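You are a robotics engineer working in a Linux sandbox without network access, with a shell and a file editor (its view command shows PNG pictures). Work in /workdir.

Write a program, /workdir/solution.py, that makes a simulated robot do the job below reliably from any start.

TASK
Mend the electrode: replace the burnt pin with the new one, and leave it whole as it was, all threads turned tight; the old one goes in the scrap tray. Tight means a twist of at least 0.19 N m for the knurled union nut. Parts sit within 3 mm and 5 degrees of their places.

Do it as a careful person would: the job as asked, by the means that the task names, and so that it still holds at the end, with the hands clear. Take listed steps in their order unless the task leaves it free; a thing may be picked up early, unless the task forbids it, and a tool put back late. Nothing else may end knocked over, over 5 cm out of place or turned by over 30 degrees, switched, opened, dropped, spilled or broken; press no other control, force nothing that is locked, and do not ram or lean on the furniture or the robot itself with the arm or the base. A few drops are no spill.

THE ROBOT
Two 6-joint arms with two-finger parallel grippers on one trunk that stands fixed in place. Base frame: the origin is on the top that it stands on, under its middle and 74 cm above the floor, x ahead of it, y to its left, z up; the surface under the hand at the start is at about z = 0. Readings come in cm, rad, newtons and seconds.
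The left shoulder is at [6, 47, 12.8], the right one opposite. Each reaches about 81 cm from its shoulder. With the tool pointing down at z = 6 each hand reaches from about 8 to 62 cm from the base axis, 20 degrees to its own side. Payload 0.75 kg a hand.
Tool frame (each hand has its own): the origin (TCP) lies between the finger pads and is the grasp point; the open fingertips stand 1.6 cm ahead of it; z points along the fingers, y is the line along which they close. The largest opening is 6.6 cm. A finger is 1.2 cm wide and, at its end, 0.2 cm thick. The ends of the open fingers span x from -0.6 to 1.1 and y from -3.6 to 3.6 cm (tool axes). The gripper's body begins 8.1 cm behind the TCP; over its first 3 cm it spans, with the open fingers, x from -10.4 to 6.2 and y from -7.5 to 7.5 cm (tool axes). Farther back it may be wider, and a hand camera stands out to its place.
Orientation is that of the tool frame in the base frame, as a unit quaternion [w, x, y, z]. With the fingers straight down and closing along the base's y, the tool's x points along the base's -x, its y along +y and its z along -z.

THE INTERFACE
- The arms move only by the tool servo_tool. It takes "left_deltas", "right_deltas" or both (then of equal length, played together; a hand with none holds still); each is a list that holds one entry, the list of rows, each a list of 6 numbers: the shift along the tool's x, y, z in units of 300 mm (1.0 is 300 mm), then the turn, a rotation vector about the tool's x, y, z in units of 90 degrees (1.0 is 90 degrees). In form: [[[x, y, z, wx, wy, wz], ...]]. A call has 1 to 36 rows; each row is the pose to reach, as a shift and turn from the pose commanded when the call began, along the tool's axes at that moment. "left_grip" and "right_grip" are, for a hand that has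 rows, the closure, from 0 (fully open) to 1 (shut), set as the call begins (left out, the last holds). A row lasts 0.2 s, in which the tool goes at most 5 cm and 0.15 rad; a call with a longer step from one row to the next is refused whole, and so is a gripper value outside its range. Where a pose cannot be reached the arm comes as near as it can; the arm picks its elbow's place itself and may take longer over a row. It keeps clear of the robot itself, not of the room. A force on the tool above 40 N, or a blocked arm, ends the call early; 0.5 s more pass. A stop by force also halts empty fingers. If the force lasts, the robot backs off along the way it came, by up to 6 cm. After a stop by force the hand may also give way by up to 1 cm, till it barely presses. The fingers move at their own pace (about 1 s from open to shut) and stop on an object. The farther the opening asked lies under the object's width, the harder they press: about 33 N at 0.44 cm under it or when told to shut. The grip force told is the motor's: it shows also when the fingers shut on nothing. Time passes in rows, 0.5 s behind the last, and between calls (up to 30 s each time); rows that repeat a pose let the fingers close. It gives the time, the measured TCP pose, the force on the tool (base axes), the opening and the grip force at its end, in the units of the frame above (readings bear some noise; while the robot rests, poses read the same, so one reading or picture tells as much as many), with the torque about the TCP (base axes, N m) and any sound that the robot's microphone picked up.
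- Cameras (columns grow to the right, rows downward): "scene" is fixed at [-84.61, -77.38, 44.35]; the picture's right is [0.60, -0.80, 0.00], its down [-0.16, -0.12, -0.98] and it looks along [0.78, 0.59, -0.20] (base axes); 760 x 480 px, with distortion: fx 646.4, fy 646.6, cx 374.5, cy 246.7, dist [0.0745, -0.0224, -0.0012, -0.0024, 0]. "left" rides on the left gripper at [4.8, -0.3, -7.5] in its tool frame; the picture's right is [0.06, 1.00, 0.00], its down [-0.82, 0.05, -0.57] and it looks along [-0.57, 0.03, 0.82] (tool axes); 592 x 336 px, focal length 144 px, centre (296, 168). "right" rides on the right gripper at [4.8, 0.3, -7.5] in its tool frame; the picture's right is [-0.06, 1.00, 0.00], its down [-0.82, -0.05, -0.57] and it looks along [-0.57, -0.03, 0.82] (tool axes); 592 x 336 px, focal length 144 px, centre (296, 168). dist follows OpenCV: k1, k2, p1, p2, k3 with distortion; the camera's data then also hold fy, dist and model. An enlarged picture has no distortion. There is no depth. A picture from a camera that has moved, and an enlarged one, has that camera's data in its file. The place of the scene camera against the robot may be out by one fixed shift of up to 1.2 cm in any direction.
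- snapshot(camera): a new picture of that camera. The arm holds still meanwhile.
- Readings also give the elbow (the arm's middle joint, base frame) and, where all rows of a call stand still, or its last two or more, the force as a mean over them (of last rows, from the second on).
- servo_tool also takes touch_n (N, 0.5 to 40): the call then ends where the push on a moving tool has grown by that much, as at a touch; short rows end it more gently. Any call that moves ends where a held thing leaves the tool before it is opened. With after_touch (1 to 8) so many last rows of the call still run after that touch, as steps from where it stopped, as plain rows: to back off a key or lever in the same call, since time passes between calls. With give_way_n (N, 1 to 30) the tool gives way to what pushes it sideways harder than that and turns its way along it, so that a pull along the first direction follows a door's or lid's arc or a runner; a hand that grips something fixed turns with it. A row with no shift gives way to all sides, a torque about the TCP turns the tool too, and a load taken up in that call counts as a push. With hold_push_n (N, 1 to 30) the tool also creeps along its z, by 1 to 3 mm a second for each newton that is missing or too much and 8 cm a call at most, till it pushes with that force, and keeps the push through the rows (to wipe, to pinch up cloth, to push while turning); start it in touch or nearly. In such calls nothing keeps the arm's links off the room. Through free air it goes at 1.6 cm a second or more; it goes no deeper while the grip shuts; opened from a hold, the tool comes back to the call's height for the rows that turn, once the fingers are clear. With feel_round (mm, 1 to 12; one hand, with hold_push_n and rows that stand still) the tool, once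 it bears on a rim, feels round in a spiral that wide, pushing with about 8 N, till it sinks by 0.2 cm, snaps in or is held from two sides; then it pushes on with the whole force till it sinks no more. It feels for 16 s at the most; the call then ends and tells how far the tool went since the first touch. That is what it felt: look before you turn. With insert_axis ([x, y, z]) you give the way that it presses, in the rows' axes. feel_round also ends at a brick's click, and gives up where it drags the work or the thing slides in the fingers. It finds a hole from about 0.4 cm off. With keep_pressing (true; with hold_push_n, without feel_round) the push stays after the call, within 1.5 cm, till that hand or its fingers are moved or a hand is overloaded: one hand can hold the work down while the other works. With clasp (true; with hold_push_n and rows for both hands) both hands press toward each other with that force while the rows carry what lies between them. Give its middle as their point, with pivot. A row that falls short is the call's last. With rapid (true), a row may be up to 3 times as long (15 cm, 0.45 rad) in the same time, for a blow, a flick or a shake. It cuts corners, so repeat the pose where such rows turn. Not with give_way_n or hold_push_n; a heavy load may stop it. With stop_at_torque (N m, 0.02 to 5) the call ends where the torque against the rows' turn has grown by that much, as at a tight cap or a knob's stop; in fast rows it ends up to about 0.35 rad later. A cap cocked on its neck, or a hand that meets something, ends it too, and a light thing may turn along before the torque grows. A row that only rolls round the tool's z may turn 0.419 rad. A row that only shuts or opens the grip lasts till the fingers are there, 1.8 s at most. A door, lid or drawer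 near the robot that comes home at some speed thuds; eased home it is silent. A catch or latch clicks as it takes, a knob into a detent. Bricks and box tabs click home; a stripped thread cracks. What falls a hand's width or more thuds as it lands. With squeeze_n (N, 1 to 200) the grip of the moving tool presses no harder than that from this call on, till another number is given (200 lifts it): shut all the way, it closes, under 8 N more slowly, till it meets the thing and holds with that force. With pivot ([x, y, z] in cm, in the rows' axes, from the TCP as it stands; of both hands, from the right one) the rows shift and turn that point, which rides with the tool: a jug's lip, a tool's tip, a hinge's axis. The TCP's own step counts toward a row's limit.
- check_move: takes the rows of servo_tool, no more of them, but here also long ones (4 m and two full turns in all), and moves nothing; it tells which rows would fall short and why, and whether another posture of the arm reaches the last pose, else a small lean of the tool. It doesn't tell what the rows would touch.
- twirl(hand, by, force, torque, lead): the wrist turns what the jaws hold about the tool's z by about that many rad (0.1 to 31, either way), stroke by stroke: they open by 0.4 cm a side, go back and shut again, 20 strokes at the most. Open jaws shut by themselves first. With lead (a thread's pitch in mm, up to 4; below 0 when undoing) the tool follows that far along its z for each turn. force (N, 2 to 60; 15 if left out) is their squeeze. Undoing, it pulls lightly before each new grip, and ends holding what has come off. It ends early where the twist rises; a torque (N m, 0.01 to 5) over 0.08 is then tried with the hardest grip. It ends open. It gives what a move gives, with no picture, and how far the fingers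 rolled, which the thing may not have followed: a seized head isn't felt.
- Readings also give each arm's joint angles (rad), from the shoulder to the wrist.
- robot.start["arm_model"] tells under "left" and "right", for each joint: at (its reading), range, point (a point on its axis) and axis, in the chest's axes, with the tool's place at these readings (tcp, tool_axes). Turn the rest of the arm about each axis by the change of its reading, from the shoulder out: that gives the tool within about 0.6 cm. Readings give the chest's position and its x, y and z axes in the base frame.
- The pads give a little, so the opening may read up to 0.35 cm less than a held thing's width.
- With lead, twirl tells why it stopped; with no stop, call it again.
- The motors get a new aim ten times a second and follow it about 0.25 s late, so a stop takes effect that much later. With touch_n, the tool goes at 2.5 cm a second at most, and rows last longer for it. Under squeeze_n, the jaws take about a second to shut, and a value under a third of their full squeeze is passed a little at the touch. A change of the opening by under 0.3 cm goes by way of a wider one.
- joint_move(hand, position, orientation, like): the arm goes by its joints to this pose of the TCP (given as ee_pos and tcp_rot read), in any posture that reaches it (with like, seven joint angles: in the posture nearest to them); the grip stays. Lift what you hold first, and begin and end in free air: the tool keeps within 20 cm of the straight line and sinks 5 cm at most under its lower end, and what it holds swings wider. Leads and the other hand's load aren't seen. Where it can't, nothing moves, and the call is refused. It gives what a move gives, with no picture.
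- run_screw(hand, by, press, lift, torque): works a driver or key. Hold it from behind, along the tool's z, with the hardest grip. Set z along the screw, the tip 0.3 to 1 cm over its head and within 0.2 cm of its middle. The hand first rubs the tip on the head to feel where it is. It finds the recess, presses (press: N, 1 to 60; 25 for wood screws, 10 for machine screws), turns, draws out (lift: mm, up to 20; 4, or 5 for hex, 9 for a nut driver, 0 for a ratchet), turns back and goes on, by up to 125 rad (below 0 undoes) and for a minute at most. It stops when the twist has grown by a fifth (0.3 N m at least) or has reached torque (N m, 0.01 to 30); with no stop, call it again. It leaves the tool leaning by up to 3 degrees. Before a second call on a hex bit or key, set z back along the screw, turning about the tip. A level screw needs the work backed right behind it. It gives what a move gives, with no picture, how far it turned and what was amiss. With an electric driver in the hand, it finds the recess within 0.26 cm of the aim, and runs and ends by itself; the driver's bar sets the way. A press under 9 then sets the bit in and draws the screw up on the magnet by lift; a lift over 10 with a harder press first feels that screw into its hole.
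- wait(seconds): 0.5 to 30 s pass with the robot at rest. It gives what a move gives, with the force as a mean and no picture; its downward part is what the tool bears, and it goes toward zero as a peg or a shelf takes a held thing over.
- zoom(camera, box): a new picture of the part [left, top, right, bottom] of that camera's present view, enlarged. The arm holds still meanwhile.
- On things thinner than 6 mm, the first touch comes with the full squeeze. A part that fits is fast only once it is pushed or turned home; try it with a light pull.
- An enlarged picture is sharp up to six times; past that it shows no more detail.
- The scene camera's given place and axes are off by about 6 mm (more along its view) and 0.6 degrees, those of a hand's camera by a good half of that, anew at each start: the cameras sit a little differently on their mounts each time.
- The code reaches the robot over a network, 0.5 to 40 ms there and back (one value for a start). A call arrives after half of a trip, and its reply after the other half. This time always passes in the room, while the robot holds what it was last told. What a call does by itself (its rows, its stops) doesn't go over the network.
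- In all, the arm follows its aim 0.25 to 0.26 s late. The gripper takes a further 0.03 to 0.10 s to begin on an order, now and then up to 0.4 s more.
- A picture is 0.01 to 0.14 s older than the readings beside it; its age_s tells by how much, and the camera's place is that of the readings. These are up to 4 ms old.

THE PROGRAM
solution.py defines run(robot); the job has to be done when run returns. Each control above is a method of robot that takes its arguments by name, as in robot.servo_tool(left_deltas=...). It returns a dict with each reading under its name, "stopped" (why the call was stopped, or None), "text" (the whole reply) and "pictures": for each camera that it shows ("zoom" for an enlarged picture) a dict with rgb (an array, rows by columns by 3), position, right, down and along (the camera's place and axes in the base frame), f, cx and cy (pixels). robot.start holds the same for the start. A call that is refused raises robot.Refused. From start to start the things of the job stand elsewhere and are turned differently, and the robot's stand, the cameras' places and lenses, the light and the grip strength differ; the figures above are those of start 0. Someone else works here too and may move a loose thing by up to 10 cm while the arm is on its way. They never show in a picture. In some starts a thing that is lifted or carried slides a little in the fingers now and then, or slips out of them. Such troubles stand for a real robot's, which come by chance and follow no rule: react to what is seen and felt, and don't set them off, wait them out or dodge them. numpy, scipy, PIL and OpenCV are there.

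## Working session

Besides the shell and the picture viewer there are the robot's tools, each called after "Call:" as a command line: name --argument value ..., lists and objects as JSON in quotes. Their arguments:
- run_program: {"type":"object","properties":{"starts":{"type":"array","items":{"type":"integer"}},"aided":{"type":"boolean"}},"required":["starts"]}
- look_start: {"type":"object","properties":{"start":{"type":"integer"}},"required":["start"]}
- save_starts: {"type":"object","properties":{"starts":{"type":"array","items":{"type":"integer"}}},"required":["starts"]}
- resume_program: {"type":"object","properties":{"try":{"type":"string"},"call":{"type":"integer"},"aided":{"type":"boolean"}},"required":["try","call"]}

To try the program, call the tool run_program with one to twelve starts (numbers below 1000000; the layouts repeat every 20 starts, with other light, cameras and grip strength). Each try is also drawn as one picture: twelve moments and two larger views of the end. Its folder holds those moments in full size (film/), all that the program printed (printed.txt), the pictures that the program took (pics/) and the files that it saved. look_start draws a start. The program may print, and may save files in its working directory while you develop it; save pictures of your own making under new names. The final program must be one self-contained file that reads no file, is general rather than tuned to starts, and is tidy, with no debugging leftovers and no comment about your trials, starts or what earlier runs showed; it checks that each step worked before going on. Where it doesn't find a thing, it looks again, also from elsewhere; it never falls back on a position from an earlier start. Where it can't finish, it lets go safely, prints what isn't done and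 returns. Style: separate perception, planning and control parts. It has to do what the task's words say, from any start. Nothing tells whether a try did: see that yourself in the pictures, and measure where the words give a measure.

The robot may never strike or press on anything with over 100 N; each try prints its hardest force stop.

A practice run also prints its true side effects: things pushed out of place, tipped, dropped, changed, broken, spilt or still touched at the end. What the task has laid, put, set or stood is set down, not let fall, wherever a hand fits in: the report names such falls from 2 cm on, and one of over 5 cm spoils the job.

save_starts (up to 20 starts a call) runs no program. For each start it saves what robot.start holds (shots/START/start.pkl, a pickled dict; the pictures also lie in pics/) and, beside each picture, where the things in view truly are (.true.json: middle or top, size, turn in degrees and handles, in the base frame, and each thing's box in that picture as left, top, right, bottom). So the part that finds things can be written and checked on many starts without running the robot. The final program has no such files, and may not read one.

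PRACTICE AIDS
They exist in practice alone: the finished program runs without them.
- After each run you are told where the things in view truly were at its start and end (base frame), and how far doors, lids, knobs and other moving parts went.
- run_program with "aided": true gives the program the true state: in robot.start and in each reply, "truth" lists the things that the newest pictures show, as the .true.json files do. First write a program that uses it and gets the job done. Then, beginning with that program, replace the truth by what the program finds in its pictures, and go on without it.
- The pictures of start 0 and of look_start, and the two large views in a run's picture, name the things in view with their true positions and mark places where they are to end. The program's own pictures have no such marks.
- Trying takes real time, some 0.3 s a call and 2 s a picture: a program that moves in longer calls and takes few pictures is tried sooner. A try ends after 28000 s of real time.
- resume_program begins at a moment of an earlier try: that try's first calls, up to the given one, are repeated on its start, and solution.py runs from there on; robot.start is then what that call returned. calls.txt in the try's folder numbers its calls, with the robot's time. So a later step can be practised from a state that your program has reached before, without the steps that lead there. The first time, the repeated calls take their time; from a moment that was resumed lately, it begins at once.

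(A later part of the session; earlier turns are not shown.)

Call:
run_program --starts '[351,352,353,354,355,356,357,358,359,360,361]' --aided true

```text
start 351: the program ran to its end; ended at 994 s after 571 calls; force stops 0; side effects: nutw head was dropped, not set down; nutw nut was dropped, not set down; picture: runs/064_start351/film.png
truly, at the start (base frame, cm): new pin middle [17.2, -23.5, 2.9], turned -100.0 degrees; electrode head middle [13.0, 0.0, 8.4], turned -90.0 degrees; knurled union nut middle [13.0, 0.0, 7.7], turned -90.0 degrees; burnt pin middle [13.0, 0.0, 8.4], turned -90.0 degrees; leaflet middle [38.1, 12.8, 13.3], turned -95.0 degrees; scrap tray middle [13.5, 22.5, 1.5], turned -87.0 degrees; pin stand middle [12.5, -16.5, 1.0], turned -90.0 degrees
truly, at the end (base frame, cm): new pin middle [17.2, -23.5, 2.9], turned -100.0 degrees; electrode head middle [30.1, -19.9, 1.4], turned 103.0 degrees; knurled union nut middle [22.1, -17.0, 1.0], turned -13.0 degrees; burnt pin middle [13.0, 0.0, 8.4], turned -90.0 degrees; pin stand middle [12.4, -16.8, 1.0], turned -92.0 degrees; scrap tray middle [13.5, 22.5, 1.5], turned -87.0 degrees; leaflet middle [38.1, 12.8, 13.3], turned -95.0 degrees
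RESULTS n109 n112 n146 n29 h173 h33 h31

start 352: the program ran to its end; ended at 2007 s after 1048 calls; force stops 0; side effects: none; picture: runs/064_start352/film.png
truly, at the start (base frame, cm): new pin middle [8.0, -26.1, 2.9], turned 164.0 degrees; electrode head middle [23.0, 0.0, 8.4], turned -90.0 degrees; knurled union nut middle [23.0, 0.0, 7.7], turned -90.0 degrees; burnt pin middle [23.0, 0.0, 8.4], turned -90.0 degrees; scrap tray top [23.5, 22.5, 0.4], turned -87.0 degrees; leaflet middle [47.7, -12.4, 13.3], turned -82.0 degrees; pin stand middle [22.5, -16.5, 1.0], turned -90.0 degrees; scrap tray middle [23.5, 22.5, 1.5], turned -87.0 degrees
truly, at the end (base frame, cm): new pin middle [8.0, -26.1, 2.9], turned 164.0 degrees; electrode head middle [21.2, -2.6, 5.4], turned -73.0 degrees; knurled union nut middle [5.6, -2.6, 1.0], turned 58.0 degrees; burnt pin middle [23.0, 0.0, 8.4], turned -91.0 degrees; scrap tray top [23.5, 22.5, 0.4], turned -87.0 degrees; leaflet middle [47.7, -12.4, 13.3], turned -82.0 degrees; scrap tray middle [23.5, 22.5, 1.5], turned -87.0 degrees; pin stand middle [22.5, -16.5, 1.0], turned -90.0 degrees
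RESULTS n30 n-FAIL@115 h25 h-FAIL@714

start 353: the program ran to its end; ended at 1266 s after 736 calls; force stops 0; side effects: nutw head was dropped, not set down; nutw nut was dropped, not set down; picture: runs/064_start353/film.png
truly, at the start (base frame, cm): new pin middle [0.5, -21.2, 2.9], turned 60.0 degrees; electrode head middle [13.0, -10.0, 8.4], turned -90.0 degrees; knurled union nut middle [13.0, -10.0, 7.7], turned -90.0 degrees; burnt pin middle [13.0, -10.0, 8.4], turned -90.0 degrees; scrap tray top [13.5, 12.5, 0.4], turned -87.0 degrees; leaflet middle [44.1, -16.2, 13.3], turned -80.0 degrees
truly, at the end (base frame, cm): new pin middle [0.5, -21.2, 2.9], turned 60.0 degrees; electrode head middle [23.3, -20.7, 1.4], turned -175.0 degrees; knurled union nut middle [25.1, -30.9, 1.0], turned 61.0 degrees; burnt pin middle [13.0, -10.0, 8.4], turned -91.0 degrees; scrap tray top [13.5, 12.5, 0.4], turned -87.0 degrees; leaflet middle [44.8, -16.2, 13.3], turned -80.0 degrees; pin stand middle [12.5, -26.5, 1.0], turned -90.0 degrees
RESULTS n158 n121 n163 n69 h87 h30 h126

start 354: the program ran to its end; ended at 938 s after 515 calls; force stops 0; side effects: nutw nut was dropped, not set down; nutw head was dropped, not set down; picture: runs/064_start354/film.png
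truly, at the start (base frame, cm): new pin middle [6.1, 8.6, 2.9], turned 3.0 degrees; electrode head middle [13.0, 0.0, 8.4], turned -90.0 degrees; knurled union nut middle [13.0, 0.0, 7.7], turned -90.0 degrees; burnt pin middle [13.0, 0.0, 8.4], turned -90.0 degrees; scrap tray top [13.5, 22.5, 0.4], turned -87.0 degrees; scrap tray middle [13.5, 22.5, 1.5], turned -87.0 degrees
truly, at the end (base frame, cm): new pin middle [6.1, 8.6, 2.9], turned 3.0 degrees; electrode head middle [23.9, -10.2, 1.4], turned 10.0 degrees; knurled union nut middle [25.4, -0.2, 1.0], turned -106.0 degrees; burnt pin middle [13.0, 0.0, 8.4], turned -90.0 degrees; scrap tray top [13.5, 22.5, 0.4], turned -87.0 degrees; leaflet middle [48.6, -10.5, 13.3], turned -81.0 degrees; pin stand middle [12.5, -16.5, 1.0], turned -90.0 degrees; scrap tray middle [13.5, 22.5, 1.5], turned -87.0 degrees
RESULTS n26 n430 n32 n28 h25 h22 h28

start 355: the program ran to its end; ended at 1154 s after 645 calls; force stops 0; side effects: nutw head was dropped, not set down; nutw nut was dropped, not set down; picture: runs/064_start355/film.png
truly, at the start (base frame, cm): new pin middle [22.8, -15.7, 2.9], turned -69.0 degrees; electrode head middle [13.0, -10.0, 8.4], turned -90.0 degrees; knurled union nut middle [13.0, -10.0, 7.7], turned -90.0 degrees; burnt pin middle [13.0, -10.0, 8.4], turned -90.0 degrees; pin stand middle [12.5, -26.5, 1.0], turned -90.0 degrees; leaflet middle [45.8, -6.7, 13.3], turned -100.0 degrees
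truly, at the end (base frame, cm): new pin middle [23.5, -15.4, 2.9], turned -26.0 degrees; electrode head middle [21.0, -23.0, 1.4], turned -140.0 degrees; knurled union nut middle [22.5, -2.3, 1.0], turned 55.0 degrees; burnt pin middle [13.0, -10.0, 8.4], turned -90.0 degrees; pin stand middle [12.5, -26.5, 1.0], turned -90.0 degrees; leaflet middle [46.0, -6.7, 13.3], turned -100.0 degrees
RESULTS n28 n34 n31 n30 h300 h216 h153

start 356: the program ran to its end; ended at 997 s after 543 calls; force stops 0; side effects: nutw head is still touched; nutw nut was dropped, not set down; picture: runs/064_start356/film.png
truly, at the start (base frame, cm): new pin middle [16.7, -21.4, 2.9], turned -110.0 degrees; electrode head middle [23.0, 0.0, 8.4], turned -90.0 degrees; knurled union nut middle [23.0, 0.0, 7.7], turned -90.0 degrees; burnt pin middle [23.0, 0.0, 8.4], turned -90.0 degrees; scrap tray top [23.5, 22.5, 0.4], turned -87.0 degrees; leaflet middle [46.8, 1.9, 13.3], turned -98.0 degrees; pin stand middle [22.5, -16.5, 1.0], turned -90.0 degrees; scrap tray middle [23.5, 22.5, 1.5], turned -87.0 degrees
truly, at the end (base frame, cm): new pin middle [26.5, -34.1, 0.7], turned -130.0 degrees; electrode head middle [4.7, 0.1, 1.4], turned -46.0 degrees; knurled union nut middle [15.9, -32.5, 2.1], turned 60.0 degrees; burnt pin middle [23.0, 0.0, 8.4], turned -95.0 degrees; scrap tray top [23.5, 22.5, 0.4], turned -87.0 degrees; leaflet middle [46.8, 1.9, 13.3], turned -98.0 degrees; pin stand middle [22.5, -16.5, 1.0], turned -90.0 degrees; scrap tray middle [23.5, 22.5, 1.5], turned -87.0 degrees
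RESULTS n33 n35 n28 n48 h-FAIL@240

start 357: the program ran to its end; ended at 850 s after 480 calls; force stops 0; side effects: nutw head was dropped, not set down; nutw nut was dropped, not set down; picture: runs/064_start357/film.png
truly, at the start (base frame, cm): new pin middle [21.6, -35.2, 2.9], turned -66.0 degrees; electrode head middle [23.0, -10.0, 8.4], turned -90.0 degrees; knurled union nut middle [23.0, -10.0, 7.7], turned -90.0 degrees; burnt pin middle [23.0, -10.0, 8.4], turned -90.0 degrees; scrap tray top [23.5, 12.5, 0.4], turned -87.0 degrees; pin stand middle [22.5, -26.5, 1.0], turned -90.0 degrees; leaflet middle [48.4, -11.4, 13.3], turned -69.0 degrees
truly, at the end (base frame, cm): new pin middle [21.6, -35.2, 2.9], turned -66.0 degrees; electrode head middle [12.0, -10.0, 1.4], turned 110.0 degrees; knurled union nut middle [14.0, 2.1, 1.0], turned 36.0 degrees; burnt pin middle [23.0, -10.0, 8.4], turned -98.0 degrees; scrap tray top [23.5, 12.5, 0.4], turned -87.0 degrees; pin stand middle [22.5, -26.5, 1.0], turned -90.0 degrees; scrap tray middle [23.5, 12.5, 1.5], turned -87.0 degrees; leaflet middle [48.4, -11.4, 13.3], turned -69.0 degrees
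RESULTS n27 n151 n151 n34 h31 h24 h74

start 358: the program ran to its end; ended at 1043 s after 572 calls; force stops 0; side effects: nutw nut was dropped, not set down; nutw head was dropped, not set down; picture: runs/064_start358/film.png
truly, at the start (base frame, cm): new pin middle [19.6, -0.1, 2.9], turned -140.0 degrees; electrode head middle [13.0, -10.0, 8.4], turned -90.0 degrees; knurled union nut middle [13.0, -10.0, 7.7], turned -90.0 degrees; burnt pin middle [13.0, -10.0, 8.4], turned -90.0 degrees; scrap tray top [13.5, 12.5, 0.4], turned -87.0 degrees; leaflet middle [44.3, -14.1, 13.3], turned -92.0 degrees; pin stand middle [12.5, -26.5, 1.0], turned -90.0 degrees
truly, at the end (base frame, cm): new pin middle [19.6, -0.1, 2.9], turned -140.0 degrees; electrode head middle [21.9, -23.0, 1.4], turned -36.0 degrees; knurled union nut middle [24.8, -5.8, 1.0], turned 171.0 degrees; burnt pin middle [13.0, -10.0, 8.4], turned -91.0 degrees; scrap tray top [13.5, 12.5, 0.4], turned -87.0 degrees; pin stand middle [12.5, -26.5, 1.0], turned -90.0 degrees; leaflet middle [44.3, -14.1, 13.3], turned -92.0 degrees
RESULTS n73 n186 n25 n29 h320 h25 h26

start 359: the program ran to its end; ended at 956 s after 620 calls; force stops 0; side effects: none; picture: runs/064_start359/film.png
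truly, at the start (base frame, cm): new pin middle [12.6, -20.3, 2.9], turned -71.0 degrees; electrode head middle [28.0, -5.0, 8.4], turned -90.0 degrees; knurled union nut middle [28.0, -5.0, 7.7], turned -90.0 degrees; burnt pin middle [28.0, -5.0, 8.4], turned -90.0 degrees; scrap tray top [28.5, 17.5, 0.4], turned -87.0 degrees; pin stand middle [27.5, -21.5, 1.0], turned -90.0 degrees; scrap tray middle [28.5, 17.5, 1.5], turned -87.0 degrees; leaflet middle [52.3, -14.3, 13.3], turned -85.0 degrees
truly, at the end (base frame, cm): new pin middle [12.6, -20.3, 2.9], turned -71.0 degrees; electrode head middle [16.0, -15.5, 1.4], turned 11.0 degrees; knurled union nut middle [7.7, -6.9, 2.1], turned 140.0 degrees; burnt pin middle [28.0, -5.0, 8.4], turned -82.0 degrees; scrap tray top [28.5, 17.5, 0.4], turned -87.0 degrees; pin stand middle [27.5, -21.5, 1.0], turned -90.0 degrees; leaflet middle [52.3, -14.3, 13.3], turned -85.0 degrees; scrap tray middle [28.5, 17.5, 1.5], turned -87.0 degrees
RESULTS n35 n38 n32 n24 h-FAIL@230

start 360: the program ran to its end; ended at 1121 s after 648 calls; force stops 0; side effects: nutw nut was dropped, not set down; nutw head was dropped, not set down; picture: runs/064_start360/film.png
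truly, at the start (base frame, cm): new pin middle [18.1, -18.8, 2.9], turned -79.0 degrees; electrode head middle [8.0, -10.0, 8.4], turned -90.0 degrees; knurled union nut middle [8.0, -10.0, 7.7], turned -90.0 degrees; burnt pin middle [8.0, -10.0, 8.4], turned -90.0 degrees; pin stand middle [7.5, -26.5, 1.0], turned -90.0 degrees; leaflet middle [33.1, -1.5, 13.3], turned -91.0 degrees
truly, at the end (base frame, cm): new pin middle [18.4, -19.2, 2.9], turned -91.0 degrees; electrode head middle [30.7, -35.1, 1.4], turned 2.0 degrees; knurled union nut middle [18.6, -29.5, 1.0], turned 146.0 degrees; burnt pin middle [8.0, -10.0, 8.4], turned -87.0 degrees; scrap tray top [8.5, 12.5, 0.4], turned -87.0 degrees; pin stand middle [7.5, -26.5, 1.0], turned -90.0 degrees; leaflet middle [33.4, -1.5, 13.3], turned -92.0 degrees
RESULTS n208 n34 n34 n130 h271 h32 h33

start 361: the program ran to its end; ended at 1254 s after 646 calls; force stops 0; side effects: none; picture: runs/064_start361/film.png
truly, at the start (base frame, cm): new pin middle [22.1, -18.8, 2.9], turned 74.0 degrees; electrode head middle [13.0, -5.0, 8.4], turned -90.0 degrees; knurled union nut middle [13.0, -5.0, 7.7], turned -90.0 degrees; burnt pin middle [13.0, -5.0, 8.4], turned -90.0 degrees; leaflet middle [45.1, 1.0, 13.3], turned -92.0 degrees; scrap tray middle [13.5, 17.5, 1.5], turned -87.0 degrees; pin stand middle [12.5, -21.5, 1.0], turned -90.0 degrees
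truly, at the end (base frame, cm): new pin middle [22.1, -18.8, 2.9], turned 74.0 degrees; electrode head middle [24.0, -5.0, 1.4], turned 151.0 degrees; knurled union nut middle [34.6, 7.5, 2.0], turned 82.0 degrees; burnt pin middle [13.0, -5.0, 8.4], turned -88.0 degrees; leaflet middle [45.1, 1.0, 13.3], turned -92.0 degrees; pin stand middle [12.5, -21.5, 1.0], turned -90.0 degrees; scrap tray middle [13.5, 17.5, 1.5], turned -87.0 degrees
RESULTS n-FAIL@80 h147 h155 h27
```

```bash
cd /workdir; awk '/CHECKPOINT 230/,0' runs/064_start359/out.txt | grep -v "glide\|  sag\|  pic" | cut -c1-200 | head -70
```

```text
CHECKPOINT 230 dropped electrode head
TROUBLE let go 449.2
welder 1.0 99 [ 0.03  0.01 -0.01  0.08 -0.32 -0.06]
seated electrode head [-0.01 -0.01  7.26] 0.379
   rests [(0, 0.67), (36, 0.61), (36, 0.69), (100, 0.59), (100, 0.54), (180, 0.66)]
sight electrode head (array([-11.67,   1.34,   0.56]), 36, np.float64(0.69))
grasp [-11.88   0.55   3.18] turn -1.401 lean 0.0 open 6.6
placing 0 -35 0 -8.557 [-21. -14.   0.]
follow electrode head [-11.56   2.33   0.66] 0.458 0.736
follow electrode head [-11.34   2.46   0.6 ] 0.469 0.786
shut 0.0
TROUBLE the fingers did not get the electrode head 480.2
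   rests [(0, 0.67), (36, 0.6), (36, 0.69), (100, 0.59), (100, 0.53), (180, 0.69)]
sight electrode head (array([-12.39,  -0.84,   2.7 ]), 180, np.float64(0.69))
grasp [-12.41  -0.2    2.8 ] turn 14.778 lean -18.0 open 6.6
placing 100 53 -0.021 inf None
placing 100 53 -0.021 inf None
placing 100 53 -0.021 inf None
placing 100 53 -0.021 inf None
placing 100 53 -0.021 inf None
placing 100 53 -0.021 inf None
placing 100 53 -0.021 inf None
placing 100 53 -0.021 -10.723 [ 10. -41.   0.]
follow electrode head [-12.36  -0.94   2.69] 0.657 0.863
follow electrode head [-12.34  -0.67   2.67] 0.823 0.84
shut 4.14
placing 100 53 0.16 -10.723 [ 10. -41.   0.]
placing 100 53 0.16 inf None
placing 100 53 0.16 -13.057 [-13.   1.   0.]
placing 100 53 0.16 inf None
placing 100 53 0.16 -13.048 [-13.   2.   0.]
placing 100 53 0.16 inf None
placing 100 53 0.16 -9.135 [-15. -10.   0.]
TROUBLE no place on the table stays free 566.0
placing 100 53 0.16 inf None
placing 100 53 0.16 -13.012 [-13.   4.   0.]
placing 100 53 0.16 inf None
placing 100 53 0.16 -13.033 [-13.   3.   0.]
placing 100 53 0.16 inf None
placing 100 53 0.16 -13.033 [-13.   3.   0.]
placing 100 53 0.16 inf None
placing 100 53 0.16 -7.733 [-15. -10.   0.]
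TROUBLE no place on the table stays free 588.5
placing 100 53 0.16 inf None
placing 100 53 0.16 -13.012 [-13.   4.   0.]
placing 100 53 0.16 inf None
placing 100 53 0.16 -13.012 [-13.   4.   0.]
placing 100 53 0.16 inf None
placing 100 53 0.16 inf None
placing 100 53 0.16 inf None
placing 100 53 0.16 inf None
placing 100 53 0.16 -11.033 [-13.   3.   0.]
placing 100 53 0.16 inf None
placing 100 53 0.16 -13.033 [-13.   3.   0.]
TROUBLE no place on the table stays free 622.9
placing 100 53 0.16 inf None
placing 100 53 0.16 inf None
placing 100 53 0.16 inf None
placing 100 53 0.16 inf None
placing 100 53 0.16 -11.426 [-13.   3.   0.]
placing 100 53 0.16 inf None
placing 100 53 0.16 inf None
placing 100 53 0.16 inf None
placing 100 53 0.16 inf None
placing 100 53 0.16 -11.426 [-13.   3.   0.]
placing 100 53 0.16 inf None
placing 100 53 0.16 -13.033 [-13.   3.   0.]
placing 100 53 0.16 inf None
placing 100 53 0.16 inf None
placing 100 53 0.16 inf None
```

```bash
cd /workdir && awk '/CHECKPOINT 80/,/RESULT/' runs/064_start361/out.txt | grep  "TROUBLE\|grasp\|RESULT\|sight\|check" | cut -c1-200 | head -40; cat src/70_eye.py
```

```text
TROUBLE let go 205.6
TROUBLE the union nut was not found 255.1
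TROUBLE the union nut was not found 330.4
TROUBLE the union nut was not found 398.7
TROUBLE the union nut was not found 476.8
TROUBLE the union nut was not found 553.7
TROUBLE the union nut was not found 627.4
TROUBLE the union nut was not found 698.4
TROUBLE the union nut was not found 771.2
TROUBLE the union nut was not found 841.8
RESULT union nut False from [ 3.14  1.05 16.5 ] call 80 took 636


# --------------------------------------------------------------------------------------------------
# Perception: looking through the hand's camera
# --------------------------------------------------------------------------------------------------

class Eye:
    """Takes pictures from where the arm stands, and keeps the calibration and the map up to date."""

    def __init__(self, arm):
        self.arm, self.link, self.calibration = arm, arm.link, arm.calibration
        self.lens = self.link.readings["pictures"][arm.side]
        self.table = None
        self.map = TableMap()

    def picture(self, target=None, width=None, with_load=False):
        """A wide picture, or an enlarged one that shows so many centimetres round a point."""
        arm, lens = self.arm, self.lens
        if target is None:
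            data = self.link.call("snapshot", camera=arm.side)["pictures"][arm.side]
        else:
            x, y, depth = apply(inv(arm.pose() @ self.calibration.mount()), target)
            size, scale = np.array(lens["rgb"].shape[1::-1]), lens["f"] / max(depth, 1.0)
            part = size * np.clip(width * scale / size[1], 1 / 6, 1)
            corner = np.clip(np.array([x, y]) * scale + (lens["cx"], lens["cy"]) - part / 2, 0, size - part)
            box = np.round(np.r_[corner, corner + part]).astype(int).tolist()
            data = self.link.call("zoom", camera=arm.side, box=box)["pictures"]["zoom"]
        picture = Picture(data)
        self.calibration.mounts.append(inv(arm.reported()) @ picture.reported)
        picture.camera = self.calibration.camera(arm.joints(), picture.reported)
        for hull in finger_hulls(arm.opening()):
            picture.mask(apply(inv(self.calibration.mount()), hull))
        if self.table is None and target is None:
            self.table = table_tones(picture)
        picture.table = self.table
        if arm.part and not with_load:
            mask_load(picture, arm.part, inv(self.calibration.mount()) @ arm.held)
        keep(arm, data, picture)
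        return picture

    def overview(self):
        picture = self.picture()
        self.map.add(picture, self.calibration.trunk())
        return picture

    def map_round(self, part, P):
        """Maps what lies round a part, without the part itself."""
        picture = self.picture()
        self.map.add(picture, self.calibration.trunk(), near(part.silhouette(picture, P), 2))

    def sight_fingers(self):
        """Refines the camera's seat by the open fingertips."""
        picture = self.picture(apply(self.arm.pose(), (0, 0, 1.2)), 6.4)
        picture.masked[:] = 0
        fit = fitted_fingers(picture, inv(self.calibration.mount()), self.arm.opening())
        if fit:
            fit.information[3:], fit.information[:, 3:] = 0, 0
            self.calibration.add_sight(fit)

    def sight_welder(self, model, search=False):
        """Refines the calibration by the welder's edges. A search allows for its place to be only guessed."""
        picture = self.picture((0, 0, 3), 22 if search else 16)
        T = expected = inv(picture.camera) @ self.calibration.welder()
        if search:
            variants = [twist((0, 0, z, 0, 0, turn)) for z in (-1, 0, 1) for turn in np.linspace(-0.35, 0.35, 15)]
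            T = slide_outline(picture, T, model, 60, variants)
        else:
            T = slide_outline(picture, T, model, 20)
        tilts = np.linspace(-0.15, 0.15, 5) if search else (-0.05, 0, 0.05)
        fit = max((fit_outline(picture, T @ twist((0, 0, 0, a, b, 0)), model, [2.0] * 3 + [0.1] * 3)
                   for a in tilts for b in tilts), key=lambda fit: fit.count)
        debug("welder", fit.share, fit.count, untwist(inv(expected) @ fit.T) * [1, 1, 1, 57.3, 57.3, 57.3])
        if fit.share > 0.7 and fit.count > 80:
            self.calibration.add_sight(fit, self.arm.joints(), picture.reported)
        return fit.share > 0.7 and fit.count > 80

    def sight_part(self, part, near, within):
        """The part as it rests on the table within some distance of a place, or None."""
        picture = self.picture(np.r_[near[:2], part.height / 2], 2 * within + 7)
        found = [resting_pose(picture, part, blob) for blob in part_candidates(picture, part)
                 if norm((blob.place - near)[:2]) < within + 1]
        best = max(found, key=lambda sighting: sighting.merit, default=None)
        debug("sight", part.name, best and (best.pose[:3, 3], best.tilt, round(best.merit, 2)))
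        return best if best and best.merit > 0.55 else None

    def follow_part(self, part, P):
        return followed_pose(self.picture(part.middle(P), 9), part, P)

    def sight_held(self):
        """Follows the held part's slide in the fingers."""
        arm, part = self.arm, self.arm.part
        picture = self.picture(apply(arm.pose() @ arm.held, UP * part.height * 0.6), 5.8, with_load=True)
        arm.held = shifted(arm.held, slide_in_fingers(picture, part, inv(self.calibration.mount()), arm.held))

    def sight_seated(self, part):
        """The height of a part's foot on the electrode, or None if it does not show there."""
        return height_on_axis(self.picture(UP * (part.seat + part.height), 8), part)
```

```bash
cd /workdir && cat dev/v6.py; awk '/CHECKPOINT 80/,/RESULT/' runs/064_start361/out.txt | grep -v "glide\|  sag" | cut -c1-160 | head -40; awk '/CHECKPOINT 230/,0' runs/064_start359/out.txt | grep "  pic" | head -24 | tr '\n' ' '
```

```text
exec(open('/workdir/dev/lib.py').read())
run=sys.argv[1]; ims=[]
for k in map(int,sys.argv[2:]):
    p,pic=ready(run,k); print(k,pic.table)
    ims+= [pic.rgb, np.dstack([colour_mask(pic,'metal')*255,colour_mask(pic,'table')*120,pic.masked*120]).astype(np.uint8)]
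    print([(b.place.round(1),round(b.area,1),round(bare_share(pic,b.place,10.),2)) for b in blobs(pic,'metal',5.0,5)])
save(ims)
CHECKPOINT 80 dropped union nut
TROUBLE let go 205.6
  pic 13 call 83
welder 1.0 90 [ 0.05  0.    0.05  0.09 -0.08 -0.07]
  pic 14 call 84
seated union nut [0.04 0.01 6.41] 0.396
  pic 15 call 87
  pic 16 call 89
  pic 17 call 91
  pic 18 call 93
  pic 19 call 95
  pic 20 call 97
  pic 21 call 99
  pic 22 call 102
  pic 23 call 105
TROUBLE the union nut was not found 255.1
  pic 24 call 108
welder 1.0 92 [ 0.02  0.01  0.02  0.09 -0.04 -0.03]
  pic 25 call 109
seated union nut [-0.01  0.02  6.48] 0.355
shut 2.28
  pic 26 call 124
  pic 27 call 126
  pic 28 call 128
  pic 29 call 130
  pic 30 call 132
  pic 31 call 134
  pic 32 call 136
  pic 33 call 139
  pic 34 call 142
TROUBLE the union nut was not found 330.4
  pic 35 call 145
welder 1.0 89 [ 0.01 -0.01  0.03  0.05 -0.09 -0.09]
  pic 36 call 146
seated union nut [0.05 0.03 7.08] 0.405
shut 2.28
  pic 37 call 158
  pic 38 call 160
  pic 39 call 162
  pic 40 call 164
  pic 44 call 234   pic 45 call 235   pic 46 call 238   pic 47 call 241   pic 48 call 242   pic 49 call 248   pic 50 call 251   pic 51 call 257   pic 52 call 260   pic 53 call 261   pic 54 call 264   pic 55 call 266   pic 56 call 268   pic 57 call 270   pic 58 call 272   pic 59 call 274   pic 60 call 276   pic 61 call 281   pic 62 call 283   pic 63 call 290   pic 64 call 292   pic 65 call 295   pic 66 call 297   pic 67 call 300 
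```

```bash
cd /workdir && cat src/35_finding.py
```

```text
# --------------------------------------------------------------------------------------------------
# Perception: finding things by their colour and shape
# --------------------------------------------------------------------------------------------------

def disc(radius):
    return cv2.getStructuringElement(cv2.MORPH_ELLIPSE, (2 * int(radius) + 1,) * 2)


def near(mask, radius):
    return cv2.dilate(np.uint8(mask), disc(radius)) > 0


def table_tones(picture):
    """The tones of the bare table, from a wide picture taken from high above it."""
    steps = np.linspace(-20, 20, 41)
    below = picture.camera[:3, 3] * (1, 1, 0) + np.array([(x, y, 0) for x in steps for y in steps])
    pixels = picture.pixels_of(below)
    return np.median(picture.sample(pixels[picture.shows(pixels)][None])[0], axis=0)


def colour_mask(picture, colour):
    tones = cv2.GaussianBlur(picture.tones, (0, 0), 1.2) if colour == "table" else picture.tones
    bright, red, yellow = np.moveaxis(tones - picture.table, 2, 0)
    strength, hue = np.hypot(red, yellow), np.degrees(np.arctan2(yellow, red))
    if colour == "brass":
        mask = (strength > 0.2) & (hue > 45) & (hue < 85)
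    elif colour == "copper":
        mask = (strength > 0.3) & (hue > 11) & (hue < 40)
    elif colour == "metal":
        mask = (strength > 0.25) & (hue > 11) & (hue < 85)
    elif colour == "red":
        mask = (strength > 0.45) & (np.abs(hue) < 10)
    elif colour == "cream":
        mask = (yellow > 0.07) & (red > 0.025) & (bright > -0.1) & ~near(strength > 0.24, 2)
        mask |= near(mask, 0.5 * picture.f / picture.camera[2, 3]) & (picture.rgb.max(2) > 225) & (strength < 0.24)
    elif colour == "brown":
        mask = (red > 0.075) & (hue > 0) & (hue < 42) & (bright < 0.1) & ~near(strength > 0.42, 3)
    else:
        mask = (strength < 0.06) & (bright < 0.5) & (bright > -0.6)
    if colour in ("brass", "copper", "metal"):  # glare washes their flat faces out to a pale yellow
        mask |= near(mask, picture.f / picture.camera[2, 3]) & (picture.rgb[..., 0] > 247) & (yellow > 0.04)
    return np.uint8(mask & (picture.masked == 0))


@dataclass
class Blob:
    """A patch of one colour: its points on a level plane, their middle and its area (cm2)."""
    mask: np.ndarray
    points: np.ndarray
    place: np.ndarray
    area: float


def blobs(picture, colour, height, least_area):
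    mask = cv2.morphologyEx(colour_mask(picture, colour), cv2.MORPH_CLOSE, disc(1))
    found = []
    for contour in cv2.findContours(mask, cv2.RETR_EXTERNAL, cv2.CHAIN_APPROX_SIMPLE)[0]:
        if cv2.contourArea(contour) < 6:
            continue
        filled = cv2.drawContours(np.zeros_like(mask), [contour], 0, 1, -1) > 0
        pixels = np.argwhere(filled)[:, ::-1]
        place = picture.on_level(pixels.mean(0), height)
        seen = apply(inv(picture.camera), place)
        area = len(pixels) * (seen[2] / picture.f) ** 2 * seen[2] / norm(seen)
        if area > least_area and norm(seen) < 80:
            found.append(Blob(filled, picture.on_level(pixels, height), place, area))
    return found


def colour_share(picture, colour, points, unseen=0.0):
    """How many of those points that the picture shows have the colour."""
    pixels = picture.pixels_of(points)
    x, y = np.round(pixels[picture.shows(pixels)]).astype(int).T
    return colour_mask(picture, colour)[y, x].mean() if len(x) > 3 else unseen


def bare_share(picture, place, radius, unseen=0.0):
    """How much of a ring round a place shows bare table."""
    return colour_share(picture, "table", circle(radius, 0, ANY, 60, place)[:, :3], unseen)


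def mask_load(picture, part, held):
    """Masks a held part, also where it stands out farther than it should; held is its pose in the camera's frame."""
    close_by = near(picture.enclosed(apply(held, part.hull())), 1.5 * picture.f / norm(part.middle(held)))
    picture.masked |= near(colour_mask(picture, part.colour) & close_by, 4)
    picture.mask(apply(held, part.hull()))


def fitted_fingers(picture, expected, opening):
    """The fit of the tool's frame to the open fingertips, which are darker than all round them, or None."""
    outline = finger_outline(opening)

    def fit(depth):
        T = slide_outline(picture, expected, lambda eye: outline, 56, [pose(depth * UP)], clip=0.15)
        T = pose(apply(T, UP) - expected[:3, 2], expected[:3, :3])
        return fit_outline(picture, T, lambda eye: outline, [0.5] * 3 + [0.004] * 3, expected=expected)

    def contrast(fit):
        pixels, normals = project_outline(picture, fit.T, outline)
        outside, inside = picture.sample([pixels + 2.5 * normals, pixels - 2.5 * normals])[..., 0]
        return np.clip(outside - inside, 0, 0.5).mean() * fit.share

    best = max((fit(depth) for depth in np.linspace(-0.9, 0.9, 7)), key=contrast)
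    debug("fingers", best.share, untwist(inv(expected) @ best.T), contrast(best))
    return best if best.share > 0.88 and contrast(best) > 0.33 else None


def welder_candidates(picture):
    """Places and headings of what could be the welder, the likeliest first."""
    found = []
    for blob in blobs(picture, "metal", 5.0, 15):
        bare = bare_share(picture, blob.place, 10.0)
        if blob.area < 110 and bare > 0.5:
            long_side = np.linalg.eigh(np.cov(blob.points[:, :2].T))[1][:, 1]
            found.append((bare ** 3 * min(blob.area, 35), blob.place, wrap(2 * (heading_of(long_side) - 90)) / 2))
    return [(place, heading) for _, place, heading in sorted(found, key=lambda item: -item[0])]


def tray_place(picture):
    """The middle of the scrap tray and whether all of it shows, or None."""
    found = blobs(picture, "red", 2.0, 25)
    if not found:
        return None
    tray = max(found, key=lambda blob: blob.area)
    middle, size, _ = cv2.minAreaRect(np.float32(tray.points[:, :2]))
    return np.r_[middle, 0.0], min(size) > 10.1 and max(size) > 13.3


def tray_contents(picture):
    """The area (cm2) that things cover inside the scrap tray."""
    found = blobs(picture, "red", 0.5, 25)
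    if not found:
        return 0.0
    tray = max(found, key=lambda blob: blob.area)
    inside = cv2.fillConvexPoly(np.zeros_like(picture.masked), cv2.convexHull(np.argwhere(tray.mask)[:, ::-1]), 1)
    covered = cv2.erode(inside, disc(4)) & (1 - colour_mask(picture, "red")) & (picture.masked == 0)
    return tray.area * cv2.morphologyEx(covered, cv2.MORPH_OPEN, disc(2)).sum() / tray.mask.sum()


def on_welder(place):
    return (np.abs(place[0]) < 4.6) & (np.abs(place[1]) < 8.0)


def part_candidates(picture, part):
    """Blobs that have a part's colour and about its size."""
    largest = 2.6 * part.radius * max(part.height, 2 * part.radius) + 2
    return [blob for blob in blobs(picture, part.colour, part.height / 2, 0.9 * part.radius ** 2)
            if blob.area < largest and bare_share(picture, blob.place, part.radius + 3.0) > 0.3]


@dataclass
class Sighting:
    """A part's pose in the bench frame, the tilt at which it rests, and how well the picture agrees."""
    pose: np.ndarray
    tilt: float
    merit: float


def fit_at_rest(picture, part, P):
    """Slides and turns a resting part's pose onto the edges. Returns it with the share of edges found."""
    upward = np.abs(P[2, :3])
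    spread = np.r_[0.5 - 0.4 * upward, 0.005 + 0.2 * upward]
    fit = fit_outline(picture, inv(picture.camera) @ P, part.outline, spread, (8, 5, 4, 3))
    return picture.camera @ fit.T, fit.share


def followed_pose(picture, part, P):
    """The pose of a part that is expected to rest within a centimetre of P, or None."""
    reach = 2 * int(0.5 * picture.f / norm(picture.camera[:3, 3] - P[:3, 3]))
    slid = picture.camera @ slide_outline(picture, inv(picture.camera) @ P, part.outline, reach)
    middle = picture.on_level(picture.pixels_of(part.middle(slid)), part.middle(P)[2])
    fits = [fit_at_rest(picture, part, guess) for guess in (P, shifted(P, middle - part.middle(P)))]
    P, share = max(fits, key=lambda fit: fit[1])
    shape = part.silhouette(picture, P)
    coloured = colour_mask(picture, part.colour)[shape].mean() if shape.any() else 0.0
    debug("follow", part.name, P[:3, 3], share, coloured)
    return P if share > 0.42 and coloured > 0.15 else None


def slide_in_fingers(picture, part, tool, held):
    """How far a held part has clearly slid, in the tool's frame; tool is that frame in the camera's."""
    def fit(slide):
        return fit_outline(picture, tool @ shifted(held, slide), part.outline, [0.06] * 3 + [0.02] * 3, (8, 5, 3))

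    slides = [(0, 0, z) for z in np.arange(0.2, 1.7, 0.15)] + [(x, 0, 0) for x in (-0.6, -0.45, -0.3, 0.3, 0.45, 0.6)]
    share, slide = max((fit(slide).share * (0.85 if slide[0] else 1), slide) for slide in slides)
    debug("held", part.name, fit((0, 0, 0)).share, share, np.array(slide))
    return np.array(slide) * (fit((0, 0, 0)).share < 0.75 * share)


def height_on_axis(picture, part):
    """The height of the foot of a part that sits upright on the electrode, or None."""
    beneath = [(1.5, 4.0, 7.5)] + [(0.5, 7.5, 11.2)] * (part in (HEAD, NUT)) + [(1.2, 7.5, 9.7)] * (part is NUT)

    def fit(height):
        def outline(eye):
            rows = part.outline(eye)
            return rows[~behind_cylinders(rows[:, :3] + height * UP, eye + height * UP, beneath)]
        spread = (0.03, 0.03, 0.1, 0.01, 0.01, 0.01)
        return fit_outline(picture, inv(picture.camera) @ pose(height * UP), outline, spread, (6, 4, 3))

    best = max((fit(part.seat + rise) for rise in np.arange(-0.2, 2.5, 0.2)), key=lambda fit: fit.share)
    debug("seated", part.name, (picture.camera @ best.T)[:3, 3], best.share)
    return (picture.camera @ best.T)[2, 3] if best.share > {NEW_PIN: 0.4, BURNT_PIN: 0.7}.get(part, 0.62) else None


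def resting_pose(picture, part, blob):
    """The way of lying on the table that explains a blob best."""
    def overlap(P):
        shape = part.silhouette(picture, P)
        return (shape & blob.mask).sum() / (shape | blob.mask).sum()

    def centred(tilt, heading):
        P = part.at_rest(blob.place, tilt, heading)
        for _ in range(2):
            shape = np.argwhere(part.silhouette(picture, P))[:, ::-1]
            if len(shape):
                P = shifted(P, blob.place - picture.on_level(shape.mean(0), blob.place[2]))
        return P

    sightings = []
    for tilt in part.rests:
        for headings in (range(0, 180, 15), range(180, 360, 15)) if 0 < tilt < 180 else ([0],):
            P, share = fit_at_rest(picture, part, max((centred(tilt, heading) for heading in headings), key=overlap))
            sightings.append(Sighting(P, tilt, overlap(P) * (0.5 + 0.5 * share)))
    debug("   rests", [(s.tilt, round(float(s.merit), 2)) for s in sightings])
    return max(sightings, key=lambda sighting: sighting.merit)


class TableMap:
    """How far each place on the table lies from any thing, and from tall things, by the latest pictures."""

    CELL, HALF = 0.5, 55

    def __init__(self):
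        steps = np.arange(-self.HALF, self.HALF + 0.01, self.CELL)
        self.shape = (len(steps), len(steps))
        self.places = np.stack(np.meshgrid(steps, steps, 0.0, indexing="ij"), -1).reshape(-1, 3)
        self.bare, self.taken = np.zeros((2, len(self.places)), np.uint8)
        self.room, self.room_from_tall = np.zeros((2, len(self.places)))

    def add(self, picture, trunk, left_out=False):
        """Takes in a wide picture; the pixels that are left out count as bare table.

        Whatever covers much of the table is taken as tall, but for the welder and the robot's trunk.
        So is all that lies beyond the map's rim.
        """
        pixels, seen = picture.pixels_of(self.places), apply(inv(picture.camera), self.places)
        shown = picture.shows(pixels) & (seen[:, 2] > 1) & (norm(seen, axis=1) < 2.2 * picture.camera[2, 3])
        shown &= ~behind_cylinders(self.places, picture.camera[:3, 3], [(2.6, 0, 11.5)])
        x, y = np.round(pixels[shown]).astype(int).T
        self.bare[shown] = cv2.medianBlur(colour_mask(picture, "table") | left_out, 3)[y, x]
        self.taken[shown] = 1 - self.bare[shown]
        rim = np.abs(self.places).max(1) == self.HALF
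        self.bare[on_welder(self.places.T) | rim] = 0
        bulky = cv2.morphologyEx(self.taken.reshape(self.shape), cv2.MORPH_CLOSE, disc(2))
        bulky = cv2.morphologyEx(bulky, cv2.MORPH_OPEN, disc(6))
        _, labels, stats, _ = cv2.connectedComponentsWithStats(bulky)
        sizes = np.maximum(stats[:, cv2.CC_STAT_WIDTH], stats[:, cv2.CC_STAT_HEIGHT]) * self.CELL
        tall = bulky & (sizes[labels] > 22) & ~np.isin(labels, labels.ravel()[self.index([AXIS, trunk])])
        tall |= rim.reshape(self.shape)
        bare, inside, outside = (cv2.distanceTransform(mask.reshape(self.shape), cv2.DIST_L2, 5).ravel() * self.CELL
                                 for mask in (self.bare, tall, 1 - tall))
        self.room, self.room_from_tall = bare, np.minimum(outside, 99) - inside

    def room_at(self, points):
        return self.room[self.index(points)]

    def is_open(self, points):
        """Whether places have been seen, and with nothing tall on them."""
        cells = self.index(points)
        return (self.bare | self.taken)[cells].all() and self.room_from_tall[cells].min() > 0

    def index(self, points):
        cells = np.round((np.asarray(points)[..., :2] + self.HALF) / self.CELL).astype(int)
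        cells = np.clip(cells, 0, self.shape[0] - 1)
        return cells[..., 0] * self.shape[0] + cells[..., 1]
```

```bash
cd /workdir && python3 dev/v6.py 064_start361 15 16 20 23 2>&1 | cut -c1-200; cp /tmp/m1.png /tmp/a.png; python3 dev/v6.py 064_start359 46 47 48 49 2>&1 | cut -c1-200; cp /tmp/m1.png /tmp/b.png; cat dev/lib.py
```

```text
15 [4.57  0.066 0.124]
[(array([26.9, -9.1,  5. ]), np.float64(32.9), np.float64(0.47)), (array([-0. , -1.5,  5. ]), np.float64(37.8), np.float64(1.0))]
16 [4.57  0.066 0.124]
[(array([52.6, -8.2,  5. ]), np.float64(12.2), np.float64(0.03)), (array([-0.2, -1.3,  5. ]), np.float64(39.0), np.float64(1.0)), (array([26.7, -8.5,  5. ]), np.float64(33.2), np.float64(0.65))]
20 [4.57  0.066 0.124]
[(array([27.8,  5.3,  5. ]), np.float64(25.8), np.float64(0.42)), (array([-0.1, -0.9,  5. ]), np.float64(38.7), np.float64(1.0)), (array([26.4, -8.9,  5. ]), np.float64(29.3), np.float64(0.36))]
23 [4.57  0.066 0.124]
[(array([64.6, 31.6,  5. ]), np.float64(95.6), np.float64(0.03)), (array([51.6,  6.3,  5. ]), np.float64(6.3), np.float64(0.0)), (array([27.4,  7.6,  5. ]), np.float64(8.8), np.float64(0.5)), (array([
46 [4.478 0.056 0.065]
[(array([-12.2,  -0.8,   5. ]), np.float64(12.4), np.float64(1.0)), (array([-0.9, -2.9,  5. ]), np.float64(24.9), np.float64(0.9)), (array([ 19.5, -10.7,   5. ]), np.float64(26.6), np.float64(0.46))]
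47 [4.478 0.056 0.065]
[(array([-12.2,  -0.8,   5. ]), np.float64(10.8), np.float64(1.0))]
48 [4.478 0.056 0.065]
[(array([-12.2,  -0.7,   5. ]), np.float64(12.3), np.float64(1.0)), (array([-0.8, -2.5,  5. ]), np.float64(28.6), np.float64(0.9)), (array([ 19.4, -10.7,   5. ]), np.float64(26.3), np.float64(0.44))]
49 [4.478 0.056 0.065]
[(array([-12.3,  -1.2,   5. ]), np.float64(8.4), np.float64(1.0))]
import glob, pickle, sys
for _f in sorted(glob.glob('/workdir/src/*.py')): exec(compile(open(_f).read(), _f, 'exec'))
np.set_printoptions(precision=3, suppress=True, linewidth=200)
def debug(*a): pass
def load(run, k):
    p = pickle.load(open('/workdir/runs/%s/p%03d.pkl' % (run, k), 'rb')); p['pic'] = Picture(p['data']); return p
def draw(pic, pts, colour=(0,255,0), im=None, s=2):
    im = cv2.resize(pic.rgb, None, fx=s, fy=s, interpolation=cv2.INTER_CUBIC) if im is None else im
    for x, y in pts:
        if abs(x) < 1e4 and abs(y) < 1e4: cv2.circle(im, (int((x+.5)*s*8), int((y+.5)*s*8)), 8, colour, -1, cv2.LINE_AA, 3)
    return im
def save(ims, path='/tmp/m1.png', cols=2):
    h = max(i.shape[0] for i in ims); w = max(i.shape[1] for i in ims)
    M = np.zeros((h*((len(ims)+cols-1)//cols), w*cols, 3), np.uint8)
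    for k, i in enumerate(ims): M[k//cols*h:k//cols*h+i.shape[0], k%cols*w:k%cols*w+i.shape[1]] = i
    cv2.imwrite(path, M[..., ::-1])
def tr(p,n):
    for t in p['truth'] or []:
        if t['name']==n and 'centre' in t: return np.array(t['centre'])
def ready(run,k,table=None):
    p=load(run,k); pic=p['pic']; pic.camera=p['camera']; pic.table=p.get('table') if table is None else table
    for h in finger_hulls(p['opening']): pic.mask(apply(inv(p['mount']),h))
    return p,pic
```

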